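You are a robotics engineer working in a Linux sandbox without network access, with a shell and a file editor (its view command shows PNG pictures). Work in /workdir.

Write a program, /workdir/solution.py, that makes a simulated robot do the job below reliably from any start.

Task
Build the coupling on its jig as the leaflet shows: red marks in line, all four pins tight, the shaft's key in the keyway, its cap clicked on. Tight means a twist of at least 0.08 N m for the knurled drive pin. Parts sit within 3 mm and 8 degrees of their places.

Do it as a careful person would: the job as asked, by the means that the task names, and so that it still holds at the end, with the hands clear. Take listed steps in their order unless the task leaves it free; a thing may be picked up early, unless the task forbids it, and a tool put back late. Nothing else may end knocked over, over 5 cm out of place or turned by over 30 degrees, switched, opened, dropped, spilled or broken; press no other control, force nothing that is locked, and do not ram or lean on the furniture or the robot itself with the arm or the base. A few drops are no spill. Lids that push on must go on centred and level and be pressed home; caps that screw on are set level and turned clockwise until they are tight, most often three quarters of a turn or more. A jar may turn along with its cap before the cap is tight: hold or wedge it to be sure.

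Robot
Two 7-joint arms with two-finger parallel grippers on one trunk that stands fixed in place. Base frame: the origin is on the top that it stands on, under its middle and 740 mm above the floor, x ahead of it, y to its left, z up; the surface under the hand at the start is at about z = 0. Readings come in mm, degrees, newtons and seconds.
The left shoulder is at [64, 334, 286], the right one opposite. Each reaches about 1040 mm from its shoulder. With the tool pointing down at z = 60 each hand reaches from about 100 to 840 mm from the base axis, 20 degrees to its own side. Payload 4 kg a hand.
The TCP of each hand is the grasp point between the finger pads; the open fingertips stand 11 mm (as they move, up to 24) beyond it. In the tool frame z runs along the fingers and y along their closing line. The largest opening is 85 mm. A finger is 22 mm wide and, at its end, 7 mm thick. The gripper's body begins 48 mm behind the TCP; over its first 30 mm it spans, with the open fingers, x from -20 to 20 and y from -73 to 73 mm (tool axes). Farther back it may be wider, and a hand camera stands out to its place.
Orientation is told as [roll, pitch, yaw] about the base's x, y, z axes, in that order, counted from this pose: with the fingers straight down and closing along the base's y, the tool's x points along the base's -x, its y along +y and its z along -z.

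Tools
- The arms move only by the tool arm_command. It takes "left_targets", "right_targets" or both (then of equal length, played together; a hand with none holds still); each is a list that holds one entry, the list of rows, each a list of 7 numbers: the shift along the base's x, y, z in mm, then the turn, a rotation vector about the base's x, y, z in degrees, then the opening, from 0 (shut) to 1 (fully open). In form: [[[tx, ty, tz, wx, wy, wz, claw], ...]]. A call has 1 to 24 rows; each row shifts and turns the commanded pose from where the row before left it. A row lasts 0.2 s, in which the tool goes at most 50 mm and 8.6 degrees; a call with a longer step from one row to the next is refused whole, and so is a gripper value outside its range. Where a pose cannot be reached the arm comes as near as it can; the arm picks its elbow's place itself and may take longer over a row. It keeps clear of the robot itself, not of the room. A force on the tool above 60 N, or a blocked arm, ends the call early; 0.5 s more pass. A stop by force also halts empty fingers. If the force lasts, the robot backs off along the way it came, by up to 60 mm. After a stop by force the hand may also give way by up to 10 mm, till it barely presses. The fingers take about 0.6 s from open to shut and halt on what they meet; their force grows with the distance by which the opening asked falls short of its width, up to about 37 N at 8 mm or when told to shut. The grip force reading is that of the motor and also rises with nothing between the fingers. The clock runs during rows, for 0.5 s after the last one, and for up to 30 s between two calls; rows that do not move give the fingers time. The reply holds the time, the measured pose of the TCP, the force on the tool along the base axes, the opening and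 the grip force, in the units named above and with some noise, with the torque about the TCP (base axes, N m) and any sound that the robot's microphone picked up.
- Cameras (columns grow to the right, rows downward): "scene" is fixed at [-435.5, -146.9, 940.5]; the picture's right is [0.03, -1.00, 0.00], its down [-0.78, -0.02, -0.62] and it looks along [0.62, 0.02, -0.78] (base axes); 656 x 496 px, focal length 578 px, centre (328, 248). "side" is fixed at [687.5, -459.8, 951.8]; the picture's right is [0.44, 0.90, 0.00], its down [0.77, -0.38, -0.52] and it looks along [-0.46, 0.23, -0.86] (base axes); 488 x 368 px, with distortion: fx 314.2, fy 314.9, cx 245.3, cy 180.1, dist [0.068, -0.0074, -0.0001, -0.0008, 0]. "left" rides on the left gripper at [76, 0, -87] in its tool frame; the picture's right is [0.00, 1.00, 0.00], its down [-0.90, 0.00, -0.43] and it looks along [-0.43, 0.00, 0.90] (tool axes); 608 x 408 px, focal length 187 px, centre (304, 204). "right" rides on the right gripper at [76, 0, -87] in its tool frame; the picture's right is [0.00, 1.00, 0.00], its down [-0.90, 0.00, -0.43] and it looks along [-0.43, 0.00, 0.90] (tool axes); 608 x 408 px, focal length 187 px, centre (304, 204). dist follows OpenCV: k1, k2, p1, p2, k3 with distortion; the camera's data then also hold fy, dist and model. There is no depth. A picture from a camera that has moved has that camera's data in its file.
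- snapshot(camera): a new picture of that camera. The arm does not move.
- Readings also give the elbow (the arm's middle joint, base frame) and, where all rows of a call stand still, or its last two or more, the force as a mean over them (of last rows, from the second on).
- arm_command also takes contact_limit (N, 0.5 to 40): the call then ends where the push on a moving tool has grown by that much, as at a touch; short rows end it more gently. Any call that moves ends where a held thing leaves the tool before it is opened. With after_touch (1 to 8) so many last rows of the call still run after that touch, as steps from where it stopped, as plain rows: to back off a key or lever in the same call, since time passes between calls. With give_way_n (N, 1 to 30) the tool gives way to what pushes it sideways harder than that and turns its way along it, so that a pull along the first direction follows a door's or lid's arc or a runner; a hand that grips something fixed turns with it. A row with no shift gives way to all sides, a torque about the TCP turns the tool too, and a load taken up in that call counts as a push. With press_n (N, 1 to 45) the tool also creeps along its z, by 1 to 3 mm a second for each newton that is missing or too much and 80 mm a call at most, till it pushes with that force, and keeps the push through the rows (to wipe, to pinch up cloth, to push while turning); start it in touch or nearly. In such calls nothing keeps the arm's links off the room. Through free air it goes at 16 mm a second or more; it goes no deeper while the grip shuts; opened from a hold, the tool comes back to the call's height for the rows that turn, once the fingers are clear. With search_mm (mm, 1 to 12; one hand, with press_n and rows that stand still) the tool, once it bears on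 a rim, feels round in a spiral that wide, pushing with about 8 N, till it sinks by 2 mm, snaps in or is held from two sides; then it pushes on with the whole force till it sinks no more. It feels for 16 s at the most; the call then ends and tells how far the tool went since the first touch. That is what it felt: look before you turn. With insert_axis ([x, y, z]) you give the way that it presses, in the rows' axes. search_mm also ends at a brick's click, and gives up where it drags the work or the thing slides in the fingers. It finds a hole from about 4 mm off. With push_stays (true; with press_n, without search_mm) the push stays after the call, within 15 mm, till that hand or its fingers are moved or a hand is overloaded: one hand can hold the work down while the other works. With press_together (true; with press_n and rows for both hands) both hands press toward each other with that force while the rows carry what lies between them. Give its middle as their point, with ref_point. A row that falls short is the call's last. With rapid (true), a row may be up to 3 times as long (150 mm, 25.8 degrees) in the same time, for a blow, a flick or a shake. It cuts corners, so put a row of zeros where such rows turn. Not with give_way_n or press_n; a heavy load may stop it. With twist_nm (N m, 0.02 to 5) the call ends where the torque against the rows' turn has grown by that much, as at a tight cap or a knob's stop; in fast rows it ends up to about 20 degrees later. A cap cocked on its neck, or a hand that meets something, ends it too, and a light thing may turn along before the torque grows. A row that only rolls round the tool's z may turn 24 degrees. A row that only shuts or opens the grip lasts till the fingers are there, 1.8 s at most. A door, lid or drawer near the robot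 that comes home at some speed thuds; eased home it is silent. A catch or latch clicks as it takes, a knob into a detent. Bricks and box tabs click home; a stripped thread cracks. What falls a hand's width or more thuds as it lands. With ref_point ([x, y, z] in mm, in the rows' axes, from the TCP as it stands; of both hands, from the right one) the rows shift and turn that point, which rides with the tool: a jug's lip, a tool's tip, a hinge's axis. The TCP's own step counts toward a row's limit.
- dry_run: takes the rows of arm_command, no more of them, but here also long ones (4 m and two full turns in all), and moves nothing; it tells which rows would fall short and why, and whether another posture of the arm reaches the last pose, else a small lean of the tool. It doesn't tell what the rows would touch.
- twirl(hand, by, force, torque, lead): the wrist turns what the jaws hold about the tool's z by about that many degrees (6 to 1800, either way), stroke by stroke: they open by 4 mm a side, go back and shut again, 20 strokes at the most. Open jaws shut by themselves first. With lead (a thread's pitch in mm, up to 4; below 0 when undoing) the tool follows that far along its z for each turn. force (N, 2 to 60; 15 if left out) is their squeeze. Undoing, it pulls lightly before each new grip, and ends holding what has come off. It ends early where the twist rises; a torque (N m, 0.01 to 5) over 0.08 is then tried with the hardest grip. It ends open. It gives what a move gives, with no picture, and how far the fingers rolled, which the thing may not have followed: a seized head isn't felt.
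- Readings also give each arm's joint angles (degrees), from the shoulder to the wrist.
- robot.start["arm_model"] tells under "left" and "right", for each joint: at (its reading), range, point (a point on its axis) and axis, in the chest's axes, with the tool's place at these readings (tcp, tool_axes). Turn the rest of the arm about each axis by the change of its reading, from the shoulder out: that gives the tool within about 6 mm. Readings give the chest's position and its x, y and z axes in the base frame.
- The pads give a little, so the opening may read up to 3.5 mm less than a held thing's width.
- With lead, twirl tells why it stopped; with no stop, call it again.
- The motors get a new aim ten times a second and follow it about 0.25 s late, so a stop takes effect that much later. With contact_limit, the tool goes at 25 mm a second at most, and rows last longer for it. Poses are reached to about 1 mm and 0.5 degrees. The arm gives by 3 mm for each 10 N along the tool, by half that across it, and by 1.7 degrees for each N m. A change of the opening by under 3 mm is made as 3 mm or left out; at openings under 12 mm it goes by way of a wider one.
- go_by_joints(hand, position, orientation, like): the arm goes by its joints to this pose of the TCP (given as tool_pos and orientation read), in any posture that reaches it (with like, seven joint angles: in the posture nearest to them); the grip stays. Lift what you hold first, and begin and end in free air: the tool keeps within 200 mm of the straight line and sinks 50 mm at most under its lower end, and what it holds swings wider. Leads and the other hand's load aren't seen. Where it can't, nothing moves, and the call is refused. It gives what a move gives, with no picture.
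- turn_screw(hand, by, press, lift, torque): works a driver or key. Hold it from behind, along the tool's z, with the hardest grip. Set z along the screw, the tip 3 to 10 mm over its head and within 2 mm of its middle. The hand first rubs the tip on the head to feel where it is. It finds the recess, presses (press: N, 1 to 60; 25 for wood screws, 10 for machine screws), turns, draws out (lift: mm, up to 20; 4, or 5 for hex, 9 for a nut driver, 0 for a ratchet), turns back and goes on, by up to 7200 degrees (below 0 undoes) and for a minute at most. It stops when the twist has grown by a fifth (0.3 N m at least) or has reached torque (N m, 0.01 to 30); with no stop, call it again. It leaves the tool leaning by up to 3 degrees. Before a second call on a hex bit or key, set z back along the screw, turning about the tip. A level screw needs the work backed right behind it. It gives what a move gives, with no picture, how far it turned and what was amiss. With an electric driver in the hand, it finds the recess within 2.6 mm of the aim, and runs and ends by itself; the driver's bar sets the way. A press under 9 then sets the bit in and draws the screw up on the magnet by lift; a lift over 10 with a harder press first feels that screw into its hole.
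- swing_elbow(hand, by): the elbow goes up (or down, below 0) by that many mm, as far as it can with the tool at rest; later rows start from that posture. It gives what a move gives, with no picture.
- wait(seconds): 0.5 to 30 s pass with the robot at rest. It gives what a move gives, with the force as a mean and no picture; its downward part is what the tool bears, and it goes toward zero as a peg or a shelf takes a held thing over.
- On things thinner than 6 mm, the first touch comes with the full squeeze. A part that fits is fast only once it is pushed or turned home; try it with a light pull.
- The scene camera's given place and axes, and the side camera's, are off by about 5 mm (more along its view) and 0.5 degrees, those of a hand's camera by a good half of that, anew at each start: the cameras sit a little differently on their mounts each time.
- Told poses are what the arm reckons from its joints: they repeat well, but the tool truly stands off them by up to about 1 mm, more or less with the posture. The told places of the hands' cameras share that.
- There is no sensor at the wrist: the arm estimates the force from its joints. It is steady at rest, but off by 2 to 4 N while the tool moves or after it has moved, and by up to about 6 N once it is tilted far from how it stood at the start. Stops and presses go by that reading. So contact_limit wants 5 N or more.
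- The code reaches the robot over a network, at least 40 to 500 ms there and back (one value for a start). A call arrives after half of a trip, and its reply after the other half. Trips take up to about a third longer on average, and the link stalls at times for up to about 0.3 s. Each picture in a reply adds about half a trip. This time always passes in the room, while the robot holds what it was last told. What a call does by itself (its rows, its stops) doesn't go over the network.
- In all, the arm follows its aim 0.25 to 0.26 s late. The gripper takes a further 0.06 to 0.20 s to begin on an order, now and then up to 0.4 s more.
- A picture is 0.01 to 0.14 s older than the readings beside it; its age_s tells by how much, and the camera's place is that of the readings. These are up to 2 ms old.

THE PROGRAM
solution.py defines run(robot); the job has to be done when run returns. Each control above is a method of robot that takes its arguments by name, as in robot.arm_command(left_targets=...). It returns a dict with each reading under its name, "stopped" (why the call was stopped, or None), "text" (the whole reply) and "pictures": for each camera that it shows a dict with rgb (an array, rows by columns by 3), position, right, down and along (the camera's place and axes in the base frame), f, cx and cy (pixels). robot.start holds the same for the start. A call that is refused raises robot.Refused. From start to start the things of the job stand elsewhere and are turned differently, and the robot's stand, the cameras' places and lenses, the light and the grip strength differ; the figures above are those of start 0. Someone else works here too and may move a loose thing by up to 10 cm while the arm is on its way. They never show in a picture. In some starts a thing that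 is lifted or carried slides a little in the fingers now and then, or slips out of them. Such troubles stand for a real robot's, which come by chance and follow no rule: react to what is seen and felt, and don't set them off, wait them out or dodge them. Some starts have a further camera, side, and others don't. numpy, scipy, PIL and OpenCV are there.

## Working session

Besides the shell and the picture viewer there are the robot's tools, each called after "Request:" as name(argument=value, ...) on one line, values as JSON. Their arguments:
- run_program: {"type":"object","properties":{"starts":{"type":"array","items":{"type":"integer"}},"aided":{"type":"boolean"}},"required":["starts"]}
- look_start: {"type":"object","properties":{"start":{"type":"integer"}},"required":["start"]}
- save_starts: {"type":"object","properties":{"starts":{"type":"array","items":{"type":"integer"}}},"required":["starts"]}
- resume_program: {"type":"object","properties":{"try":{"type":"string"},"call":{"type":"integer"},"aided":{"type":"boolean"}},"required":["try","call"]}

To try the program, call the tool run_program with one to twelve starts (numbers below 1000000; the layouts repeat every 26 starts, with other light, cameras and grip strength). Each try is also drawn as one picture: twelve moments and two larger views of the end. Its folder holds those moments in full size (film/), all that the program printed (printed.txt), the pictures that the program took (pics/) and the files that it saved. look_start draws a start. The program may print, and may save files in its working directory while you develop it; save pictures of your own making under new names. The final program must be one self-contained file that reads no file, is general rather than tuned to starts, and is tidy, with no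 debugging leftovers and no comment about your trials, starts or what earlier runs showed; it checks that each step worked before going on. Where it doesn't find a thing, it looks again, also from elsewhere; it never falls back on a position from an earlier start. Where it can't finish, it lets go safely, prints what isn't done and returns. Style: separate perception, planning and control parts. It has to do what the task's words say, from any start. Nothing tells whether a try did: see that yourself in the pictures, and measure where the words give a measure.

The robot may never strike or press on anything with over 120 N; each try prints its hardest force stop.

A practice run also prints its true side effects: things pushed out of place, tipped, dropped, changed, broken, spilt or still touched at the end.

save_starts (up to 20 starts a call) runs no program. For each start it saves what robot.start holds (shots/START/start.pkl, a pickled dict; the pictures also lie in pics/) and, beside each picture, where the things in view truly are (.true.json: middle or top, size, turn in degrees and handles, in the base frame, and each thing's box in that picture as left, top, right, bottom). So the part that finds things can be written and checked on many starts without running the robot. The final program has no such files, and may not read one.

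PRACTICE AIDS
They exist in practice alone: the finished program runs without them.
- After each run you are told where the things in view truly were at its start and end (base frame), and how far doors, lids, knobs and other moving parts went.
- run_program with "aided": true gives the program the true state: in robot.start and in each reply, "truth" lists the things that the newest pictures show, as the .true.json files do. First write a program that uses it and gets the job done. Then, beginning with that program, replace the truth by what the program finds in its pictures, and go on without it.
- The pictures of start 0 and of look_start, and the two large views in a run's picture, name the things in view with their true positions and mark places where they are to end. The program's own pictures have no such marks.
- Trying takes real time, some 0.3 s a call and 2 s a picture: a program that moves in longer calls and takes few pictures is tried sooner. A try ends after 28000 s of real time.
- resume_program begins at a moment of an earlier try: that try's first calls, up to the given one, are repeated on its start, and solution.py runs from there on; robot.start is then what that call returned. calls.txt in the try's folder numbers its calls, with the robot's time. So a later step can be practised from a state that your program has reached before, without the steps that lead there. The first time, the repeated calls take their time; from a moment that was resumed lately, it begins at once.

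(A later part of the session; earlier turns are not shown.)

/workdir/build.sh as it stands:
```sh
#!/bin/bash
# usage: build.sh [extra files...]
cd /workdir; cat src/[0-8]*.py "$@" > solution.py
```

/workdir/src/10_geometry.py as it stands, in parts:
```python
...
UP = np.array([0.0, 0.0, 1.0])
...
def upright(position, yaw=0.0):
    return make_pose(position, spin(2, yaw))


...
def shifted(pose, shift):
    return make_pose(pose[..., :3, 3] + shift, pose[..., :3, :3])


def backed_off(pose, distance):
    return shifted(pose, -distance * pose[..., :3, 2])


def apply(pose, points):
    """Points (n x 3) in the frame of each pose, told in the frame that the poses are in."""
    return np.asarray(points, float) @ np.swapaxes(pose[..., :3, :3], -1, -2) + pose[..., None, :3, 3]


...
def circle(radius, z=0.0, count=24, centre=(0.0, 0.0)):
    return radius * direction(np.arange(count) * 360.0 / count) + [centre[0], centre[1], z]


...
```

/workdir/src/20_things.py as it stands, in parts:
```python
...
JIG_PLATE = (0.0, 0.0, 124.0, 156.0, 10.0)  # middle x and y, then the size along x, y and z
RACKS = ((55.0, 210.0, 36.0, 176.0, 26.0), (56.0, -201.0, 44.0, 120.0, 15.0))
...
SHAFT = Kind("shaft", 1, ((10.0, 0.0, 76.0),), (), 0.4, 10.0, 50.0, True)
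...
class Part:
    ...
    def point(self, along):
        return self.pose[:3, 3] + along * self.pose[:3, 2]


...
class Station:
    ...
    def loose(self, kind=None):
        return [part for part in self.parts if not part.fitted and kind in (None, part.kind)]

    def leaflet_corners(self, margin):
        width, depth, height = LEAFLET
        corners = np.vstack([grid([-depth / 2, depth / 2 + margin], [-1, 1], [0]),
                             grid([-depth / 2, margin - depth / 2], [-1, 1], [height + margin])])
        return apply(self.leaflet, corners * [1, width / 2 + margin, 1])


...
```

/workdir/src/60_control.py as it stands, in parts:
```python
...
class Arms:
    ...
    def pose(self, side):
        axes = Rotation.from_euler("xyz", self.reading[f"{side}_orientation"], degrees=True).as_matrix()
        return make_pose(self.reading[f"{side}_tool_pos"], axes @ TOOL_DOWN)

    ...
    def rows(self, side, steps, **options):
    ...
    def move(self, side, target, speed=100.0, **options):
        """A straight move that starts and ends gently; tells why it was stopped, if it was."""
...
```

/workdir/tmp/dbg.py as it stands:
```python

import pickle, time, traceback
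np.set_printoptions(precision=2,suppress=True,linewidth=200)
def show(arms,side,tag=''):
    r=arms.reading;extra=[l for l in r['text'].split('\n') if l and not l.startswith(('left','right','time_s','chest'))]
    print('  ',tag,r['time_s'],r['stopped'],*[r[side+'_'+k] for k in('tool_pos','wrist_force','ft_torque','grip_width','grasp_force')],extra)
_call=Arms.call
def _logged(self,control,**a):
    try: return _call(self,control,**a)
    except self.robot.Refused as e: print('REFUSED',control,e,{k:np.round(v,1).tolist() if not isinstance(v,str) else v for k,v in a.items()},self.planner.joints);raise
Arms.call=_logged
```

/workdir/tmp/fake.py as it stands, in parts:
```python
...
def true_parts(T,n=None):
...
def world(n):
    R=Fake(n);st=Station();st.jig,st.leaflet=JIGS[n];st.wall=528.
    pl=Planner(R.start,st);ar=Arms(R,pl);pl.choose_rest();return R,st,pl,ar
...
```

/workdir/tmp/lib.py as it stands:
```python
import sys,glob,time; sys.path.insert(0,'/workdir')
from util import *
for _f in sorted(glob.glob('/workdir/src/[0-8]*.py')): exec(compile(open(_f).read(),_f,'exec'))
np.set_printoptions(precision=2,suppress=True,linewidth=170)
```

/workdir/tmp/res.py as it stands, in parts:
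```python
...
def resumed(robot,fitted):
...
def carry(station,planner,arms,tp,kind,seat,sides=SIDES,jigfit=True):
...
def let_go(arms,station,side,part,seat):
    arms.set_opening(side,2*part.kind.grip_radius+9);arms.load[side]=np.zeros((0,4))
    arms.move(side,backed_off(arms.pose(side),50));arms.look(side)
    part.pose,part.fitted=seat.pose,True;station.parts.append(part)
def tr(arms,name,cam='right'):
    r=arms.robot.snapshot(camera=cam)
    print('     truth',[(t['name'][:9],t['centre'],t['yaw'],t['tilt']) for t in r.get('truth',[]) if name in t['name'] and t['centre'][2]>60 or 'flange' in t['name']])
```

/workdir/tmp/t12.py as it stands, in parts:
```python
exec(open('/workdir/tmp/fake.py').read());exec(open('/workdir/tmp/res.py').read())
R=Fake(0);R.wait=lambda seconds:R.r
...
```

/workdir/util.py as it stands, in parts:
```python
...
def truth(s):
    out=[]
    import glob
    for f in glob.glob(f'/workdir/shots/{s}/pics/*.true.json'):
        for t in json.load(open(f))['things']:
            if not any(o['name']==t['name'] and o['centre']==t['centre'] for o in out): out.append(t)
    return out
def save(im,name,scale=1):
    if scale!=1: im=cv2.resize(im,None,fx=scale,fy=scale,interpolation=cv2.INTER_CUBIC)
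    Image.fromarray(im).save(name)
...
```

Request:
resume_program(try="014_start0", call=283, aided=true)

```text
start 0: the program ran to its end; ended at 718 s after 16 calls; force stops 0; side effects: none; picture: runs/015_start0/film.png
truly, at the start (base frame, mm): buffer bush middle [101.0, -235.0, 12.0], turned 129.0 degrees; buffer bush middle [178.0, -277.0, 12.0], turned 96.0 degrees; buffer bush middle [496.0, -204.0, 12.0], turned 83.0 degrees; buffer bush middle [475.0, -379.0, 12.0], turned -118.0 degrees; centring spigot middle [11.0, -179.0, 17.0], turned 35.0 degrees; bronze spacer middle [243.0, -33.0, 5.0], turned -54.0 degrees; coupling flange middle [-4.0, 194.0, 15.0], turned 73.0 degrees; keyed shaft middle [180.0, -47.0, 38.0], turned 50.0 degrees; shaft cap middle [184.0, 48.0, 9.0], turned 22.0 degrees; knurled drive pin middle [438.0, -160.0, 9.0], turned 92.0 degrees; knurled drive pin middle [190.0, -140.0, 15.0], turned 111.0 degrees; knurled drive pin middle [529.0, -483.0, 9.0], turned 51.0 degrees; knurled drive pin middle [360.0, -299.0, 9.0], turned 156.0 degrees; leaflet middle [531.0, -36.0, 133.0], turned -43.0 degrees
truly, at the end (base frame, mm): buffer bush middle [306.0, -191.0, 58.0], turned 50.0 degrees; centring spigot middle [261.0, -191.0, 63.0], turned 88.0 degrees; coupling flange middle [261.0, -191.0, 87.0], turned -45.0 degrees; keyed shaft middle [180.0, -47.0, 38.0], turned 50.0 degrees; shaft cap middle [184.0, 48.0, 9.0], turned 22.0 degrees; knurled drive pin middle [438.0, -160.0, 9.0], turned 92.0 degrees; knurled drive pin middle [190.0, -140.0, 15.0], turned 111.0 degrees; knurled drive pin middle [261.0, -235.0, 80.0], turned -59.0 degrees; knurled drive pin middle [360.0, -299.0, 9.0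], turned 156.0 degrees; leaflet middle [531.0, -36.0, 133.0], turned -43.0 degrees; buffer box middle [219.0, 417.0, 26.0], turned -37.0 degrees
[-53.52  15.19 -89.5  132.91  20.38  48.79 -94.71]
0.782051282051282 [ 0.03 -0.39  0.  ]
   down 591.4 None [261.7, -235.1, 128.2] [3.3, -0.7, -2.2] [-0.04, 0.35, 0.04] 28.0 0.0 []
     truth [('coupling ', [262.0, -191.0, 87.0], -45.0, 0), ('knurled d', [262.0, -235.0, 85.0], -59.0, 0)]
   twirl 623.0 None [260.3, -233.8, 128.3] [2.2, 1.7, -2.4] [-0.37, 0.21, 0.01] 26.0 0.0 ['fingers rolled: 360.0', 'strokes: 3']
[ -1.1   9.1 -28.6 139.5   7.2  32.6 -78.5]
     truth [('coupling ', [262.0, -190.0, 87.0], -46.0, 0), ('knurled d', [261.0, -234.0, 84.0], -58.0, 0)]
   twirl 654.4 None [260.8, -235.5, 127.3] [3.7, 1.9, -1.4] [-0.43, 0.41, -0.04] 26.0 0.0 ['fingers rolled: 360.0', 'strokes: 3']
[  9.2   8.  -16.6 140.3   3.5  31.6 -73.9]
     truth [('coupling ', [262.0, -191.0, 87.0], -46.0, 0), ('knurled d', [261.0, -235.0, 82.0], -58.0, 0)]
   twirl 693.9 the twist at the wrist rose to the torque asked for [258.6, -235.3, 125.8] [1.9, 1.7, -0.9] [-0.49, 0.16, -0.09] 26.0 0.1 ['fingers rolled: 325.0', 'strokes: 5', 'stopped: the twist at the wrist rose to the torque asked for']
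[  6.9   7.9 -18.9 141.    3.6  30.6 -18.8]
     truth [('coupling ', [262.0, -191.0, 87.0], -46.0, 0), ('knurled d', [261.0, -235.0, 80.0], -60.0, 0)]
   twirl 705.4 the twist at the wrist rose to the torque asked for [257.6, -235.4, 125.9] [1.8, 0.6, -0.9] [-0.17, 0.11, 0.06] 26.0 0.1 ['fingers rolled: 2.0', 'strokes: 2', 'stopped: the twist at the wrist rose to the torque asked for']
[  8.3   7.5 -17.7 141.4   3.4  30.2 -25.1]
     truth [('coupling ', [261.0, -191.0, 87.0], -45.0, 0), ('knurled d', [261.0, -235.0, 80.0], -58.0, 0)]
   twirl 717.4 the twist at the wrist rose to the torque asked for [256.9, -234.9, 125.9] [5.0, 3.0, -1.7] [-0.61, 0.59, -0.03] 26.0 0.0 ['fingers rolled: 2.0', 'strokes: 2', 'stopped: the twist at the wrist rose to the torque asked for']
[ 10.2   7.2 -16.2 141.8   3.4  29.9 -33.9]
     truth [('coupling ', [261.0, -191.0, 87.0], -45.0, 0), ('knurled d', [261.0, -235.0, 80.0], -59.0, 0)]
```

```bash
cd /workdir && tail -1 runs/015_start0/calls.txt; cat > tmp/exp2.py <<'EOF'
def run(robot):
    try:
        station,planner,arms,eyes,tp,seats=resumed(robot,8);side='right'
        arms.resting={'left'};arms.move(side,backed_off(arms.pose(side),60))
        sh=station.loose(SHAFT)[0];sh.pose=upright(sh.pose[:3,3],-40.)
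        kind,seat=seats[11]
        side,part,P,rep=carry(station,planner,arms,tp,kind,seat,jigfit=False)
        arms.move(side,shifted(P,-3*UP),10,contact_limit=6);rep('in')
        if arms.pose(side)[2,3]-P[2,3]>3:
            arms.rows(side,np.zeros((8,6)),press_n=10,insert_axis=[0,0,-1],search_mm=3);rep('search')
        arms.rows(side,np.zeros((10,6)),press_n=20,insert_axis=[0,0,-1]);rep('press');tr(arms,'shaft',side)
        let_go(arms,station,side,part,seat);tr(arms,'shaft',side)
        kind,seat=seats[12]
        side,part,P,rep=carry(station,planner,arms,tp,kind,seat,jigfit=False)
        arms.move(side,shifted(P,-3*UP),10,contact_limit=6);rep('in');tr(arms,'cap',side)
        for f in (8,14,20,28):
            arms.rows(side,np.zeros((10,6)),press_n=f,insert_axis=[0,0,-1]);rep('press %d'%f);tr(arms,'cap',side)
        let_go(arms,station,side,part,seat);tr(arms,'cap',side)
    except Exception: print(traceback.format_exc())
EOF
./build.sh tmp/dbg.py tmp/res.py tmp/exp2.py
```

```text
299 717.6 s snapshot
```

Request:
resume_program(try="015_start0", call=299, aided=true)

```text
start 0: the program ran to its end; ended at 818 s after 57 calls; force stops 0; side effects: none; picture: runs/016_start0/film.png
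truly, at the start (base frame, mm): buffer bush middle [101.0, -235.0, 12.0], turned 129.0 degrees; buffer bush middle [178.0, -277.0, 12.0], turned 96.0 degrees; buffer bush middle [496.0, -204.0, 12.0], turned 83.0 degrees; buffer bush middle [475.0, -379.0, 12.0], turned -118.0 degrees; centring spigot middle [11.0, -179.0, 17.0], turned 35.0 degrees; bronze spacer middle [243.0, -33.0, 5.0], turned -54.0 degrees; coupling flange middle [-4.0, 194.0, 15.0], turned 73.0 degrees; keyed shaft middle [180.0, -47.0, 38.0], turned 50.0 degrees; shaft cap middle [184.0, 48.0, 9.0], turned 22.0 degrees; knurled drive pin middle [438.0, -160.0, 9.0], turned 92.0 degrees; knurled drive pin middle [190.0, -140.0, 15.0], turned 111.0 degrees; knurled drive pin middle [529.0, -483.0, 9.0], turned 51.0 degrees; knurled drive pin middle [360.0, -299.0, 9.0], turned 156.0 degrees; leaflet middle [531.0, -36.0, 133.0], turned -43.0 degrees
truly, at the end (base frame, mm): buffer bush middle [306.0, -191.0, 58.0], turned 50.0 degrees; buffer bush middle [218.0, -191.0, 58.0], turned 1.0 degrees; coupling flange middle [262.0, -191.0, 87.0], turned -45.0 degrees; keyed shaft middle [261.0, -192.0, 118.0], turned -44.0 degrees; shaft cap middle [262.0, -191.0, 150.0], turned 7.0 degrees; knurled drive pin middle [438.0, -160.0, 9.0], turned 92.0 degrees; knurled drive pin middle [190.0, -140.0, 15.0], turned 111.0 degrees; knurled drive pin middle [262.0, -235.0, 80.0], turned -59.0 degrees; knurled drive pin middle [360.0, -299.0, 9.0], turned 156.0 degrees; leaflet middle [531.0, -36.0, 133.0], turned -43.0 degrees
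fted 746.1 None [179.7, -45.9, 144.5] [0.4, 0.2, -3.5] [0.04, -0.21, -0.18] 19.5 36.8 []
   hover 755.2 None [261.9, -190.8, 218.1] [1.3, -0.4, -2.7] [0.19, 0.12, -0.03] 19.5 37.2 []
   in 762.9 None [262.0, -190.5, 154.5] [0.1, -0.7, 2.6] [0.45, -0.11, 0.18] 19.5 37.4 []
     foot [-0.16  0.16 -0.1 ]
   press 765.6 None [262.3, -191.5, 154.2] [-1.0, 2.3, 17.8] [0.68, 0.04, 0.18] 19.5 37.1 []
     foot [ 0.08 -0.95 -0.4 ]
     truth [('coupling ', [262.0, -192.0, 87.0], -45.0, 0), ('keyed sha', [261.0, -193.0, 118.0], -45.0, 0)]
     truth [('coupling ', [262.0, -191.0, 87.0], -45.0, 0), ('keyed sha', [261.0, -192.0, 118.0], -45.0, 0)]
cap left [183.67  47.34   9.  ] [ 0.  0. -1.] [ 0.  0. -1.]
  refined 0.7341772151898734 [0.11 0.61 0.  ]
   down 785.3 None [183.9, 48.1, 28.5] [2.0, -0.8, 0.1] [0.26, 0.21, 0.01] 44.8 0.0 []
   shut 786.9 None [184.2, 47.9, 28.4] [2.3, -0.6, 0.3] [0.2, 0.28, -0.04] 25.2 36.8 []
[[-0.14 -0.99 -0.    0.1 ]
 [-0.99  0.14 -0.    0.42]
 [ 0.    0.   -1.   28.4 ]
 [ 0.    0.    0.    1.  ]]
   lifted 789.3 None [183.8, 48.2, 98.4] [2.7, -1.3, -1.6] [0.33, 0.38, -0.15] 25.2 36.4 []
   hover 793.4 None [261.5, -191.1, 225.5] [1.9, 0.0, -1.6] [0.17, 0.11, -0.2] 25.2 36.4 []
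   in 800.5 None [261.7, -191.8, 170.1] [0.6, -1.5, 4.2] [0.52, -0.04, -0.02] 25.2 36.4 []
     foot [-0.31 -0.96 -0.6 ]
     truth [('coupling ', [262.0, -191.0, 87.0], -45.0, 0), ('shaft cap', [262.0, -192.0, 151.0], 7.0, 1)]
   press 8 803.6 None [262.2, -192.6, 169.8] [0.2, -1.0, 8.5] [0.52, -0.03, -0.01] 25.2 36.5 []
     foot [ 0.2  -1.87 -0.9 ]
     truth [('coupling ', [262.0, -191.0, 87.0], -45.0, 0), ('shaft cap', [262.0, -192.0, 151.0], 7.0, 1)]
   press 14 806.7 None [262.1, -192.6, 169.0] [-0.1, 1.0, 14.6] [0.64, -0.04, -0.1] 25.2 37.4 ['heard: snap']
     foot [ 0.16 -1.85 -1.7 ]
     truth [('coupling ', [262.0, -192.0, 87.0], -45.0, 0), ('shaft cap', [262.0, -192.0, 150.0], 7.0, 1)]
   press 20 809.8 None [262.1, -193.7, 168.7] [-1.4, 1.6, 20.4] [0.59, 0.04, -0.14] 25.2 36.5 []
     foot [ 0.08 -3.02 -2.  ]
     truth [('coupling ', [262.0, -192.0, 87.0], -45.0, 1), ('shaft cap', [262.0, -194.0, 150.0], 7.0, 1)]
   press 28 812.9 None [262.0, -194.8, 167.5] [-2.4, 1.7, 28.4] [0.52, 0.1, -0.11] 25.2 36.7 []
     foot [ 0.02 -4.41 -3.19]
     truth [('coupling ', [262.0, -192.0, 88.0], -45.0, 2), ('shaft cap', [262.0, -195.0, 150.0], 7.0, 2)]
     truth [('coupling ', [262.0, -191.0, 87.0], -45.0, 0), ('shaft cap', [262.0, -191.0, 150.0], 7.0, 0)]
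```

```bash
cd /workdir && cat tmp/o1.txt tmp/o2.txt | awk '{printf "%s:",$1; print}' | sed -E 's/(bus|spi|spa|fla|pin|sha|cap):[lr]-?[0-9]+\/-?[0-9]+\([0-9.]+\) ?//g' | cut -c1-230
cat > tmp/t13.py <<'EOF'
exec(open('/workdir/tmp/fake.py').read())
tiles=[]
for n in STARTS:
    R,st,pl,ar=world(n);parts=true_parts(truth(n),n);im=np.full((230,420,3),255,np.uint8);J=np.linalg.inv(st.jig);s=.38
    px=lambda p:(int(210+p[1]*s),int(115+p[0]*s))
    for x,y,a,b,h in (JIG_PLATE,*RACKS): cv2.rectangle(im,px((x-a/2,y-b/2)),px((x+a/2,y+b/2)),(170,170,170),-1)
    cv2.circle(im,px((0,0)),int(60*s),(90,90,90),1)
    for m in pl.models.values(): cv2.circle(im,px(apply(J,[m.base])[0]),int(47*s),(0,150,0),-1)
    cv2.circle(im,px(J[:3,3]),int(52*s),(0,0,0),-1)
    cv2.polylines(im,[np.array([px(p) for p in apply(J,st.leaflet_corners(0))[[0,1,3,2]]])],True,(0,0,255))
    for p in parts:
        if p.lying:
            for r,a,b in p.kind.profile: cv2.line(im,px(apply(J,[p.point(a+r/2)])[0]),px(apply(J,[p.point(b-r/2)])[0]),(255,0,0),int(2*r*s))
        else: cv2.circle(im,px(apply(J,[p.middle])[0]),int(p.kind.radius*s),(255,140,0),-1)
    cv2.putText(im,str(n),(3,14),0,.5,(0,0,0));cv2.rectangle(im,(0,0),(419,229),(0,0,0));tiles.append(im)
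while len(tiles)%4: tiles.append(tiles[0]*0)
save(np.vstack([np.hstack(tiles[i:i+4]) for i in range(0,len(tiles),4)]),'/workdir/tmp/a.png')
EOF
python3 tmp/t13.py
```

```text
0:0 26s pin:FAIL[ 190. -140.][ 15. -87.] h-135 
1:1 30s spi:STAGE-r38(4.7) pin:FAIL[ -44. -114.][244. 194.] h-180 pin:FAIL[293.  90.][-93. -10.] h15 
2:2 28s spi:STAGE-r-24(2.9) pin:FAIL[116. 147.][ 84. -17.] h-109 
3:3 32s pin:STAGE-l0(4.1) pin:FAIL[ 416. -356.][  8. 126.] h-40 
4:4 34s bus:STAGE-r50(5.6) pin:STAGE-r22(4.1) pin:FAIL[ 345. -277.][-95.  57.] h20 
5:5 24s pin:FAIL[ 406. -464.][ 91. 195.] h69 
6:6 29s spi:STAGE-r-24(2.9) pin:STAGE-r22(3.9) pin:STAGE-r0(3.7) 
7:7 38s spi:FAIL[  4. -77.][ 246. -143.] h-180 pin:FAIL[ 169. -277.][81. 57.] h-104 pin:FAIL[ 400. -462.][-150.  242.] h165 pin:FAIL[145. -35.][ 105. -185.] h-125 
8:8 20s pin:STAGE-r22(4.3) 
9:9 23s spa:STAGE-l-24(3.9) pin:FAIL[ 469. -409.][  8. 201.] h-55 sha:STAGE-l50(4.9) 
10:10 26s pin:STAGE-l0(4.1) pin:FAIL[ 319. -374.][ 89. 170.] h-100 
11:11 25s pin:FAIL[ 49. 159.][151.  71.] h-135 sha:STAGE-r-24(2.7) 
12:12 20s 
13:13 27s pin:STAGE-r22(4.5) 
14:14 26s pin:STAGE-r0(3.6) pin:STAGE-l0(4.0) 
15:15 35s bus:STAGE-r50(5.8) pin:STAGE-l0(7.2) pin:STAGE-r45(5.5) pin:STAGE-l0(4.2) pin:FAIL[ 241. -276.][-41. 106.] h-14 
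16:16 22s pin:FAIL[ 426. -297.][-41.  91.] h170 
17:17 46s pin:STAGE-l0(4.0) pin:STAGE-l22(4.2) pin:FAIL[122. 142.][ 78. -12.] h-45 cap:STAGE-r25(3.9)
18:18 23s spi:STAGE-r50(5.7) pin:FAIL[ 302. -347.][82. 39.] h-100 
20:20 39s pin:FAIL[135.  31.][115.  49.] h165 pin:FAIL[ 143. -189.][107. 269.] h130 pin:FAIL[ 232. -224.][ 18. 304.] h35 sha:STAGE-l50(5.3) 
21:21 26s spa:STAGE-l-24(4.2) pin:STAGE-r22(4.3) pin:FAIL[ 262. -376.][81. 81.] h-90 
22:22 19s spi:STAGE-l-24(3.3) pin:STAGE-r22(4.1) pin:STAGE-r0(4.2) sha:STAGE-r50(5.4) 
23:23 24s pin:FAIL[ 333. -132.][-92. -91.] h0 
24:24 30s bus:STAGE-l50(5.3) pin:FAIL[273. 271.][-23. -91.] h-45 pin:FAIL[215. 268.][ 35. -88.] h-54 
25:25 22s pin:FAIL[ 463. -423.][ 22. 206.] h-100 
```

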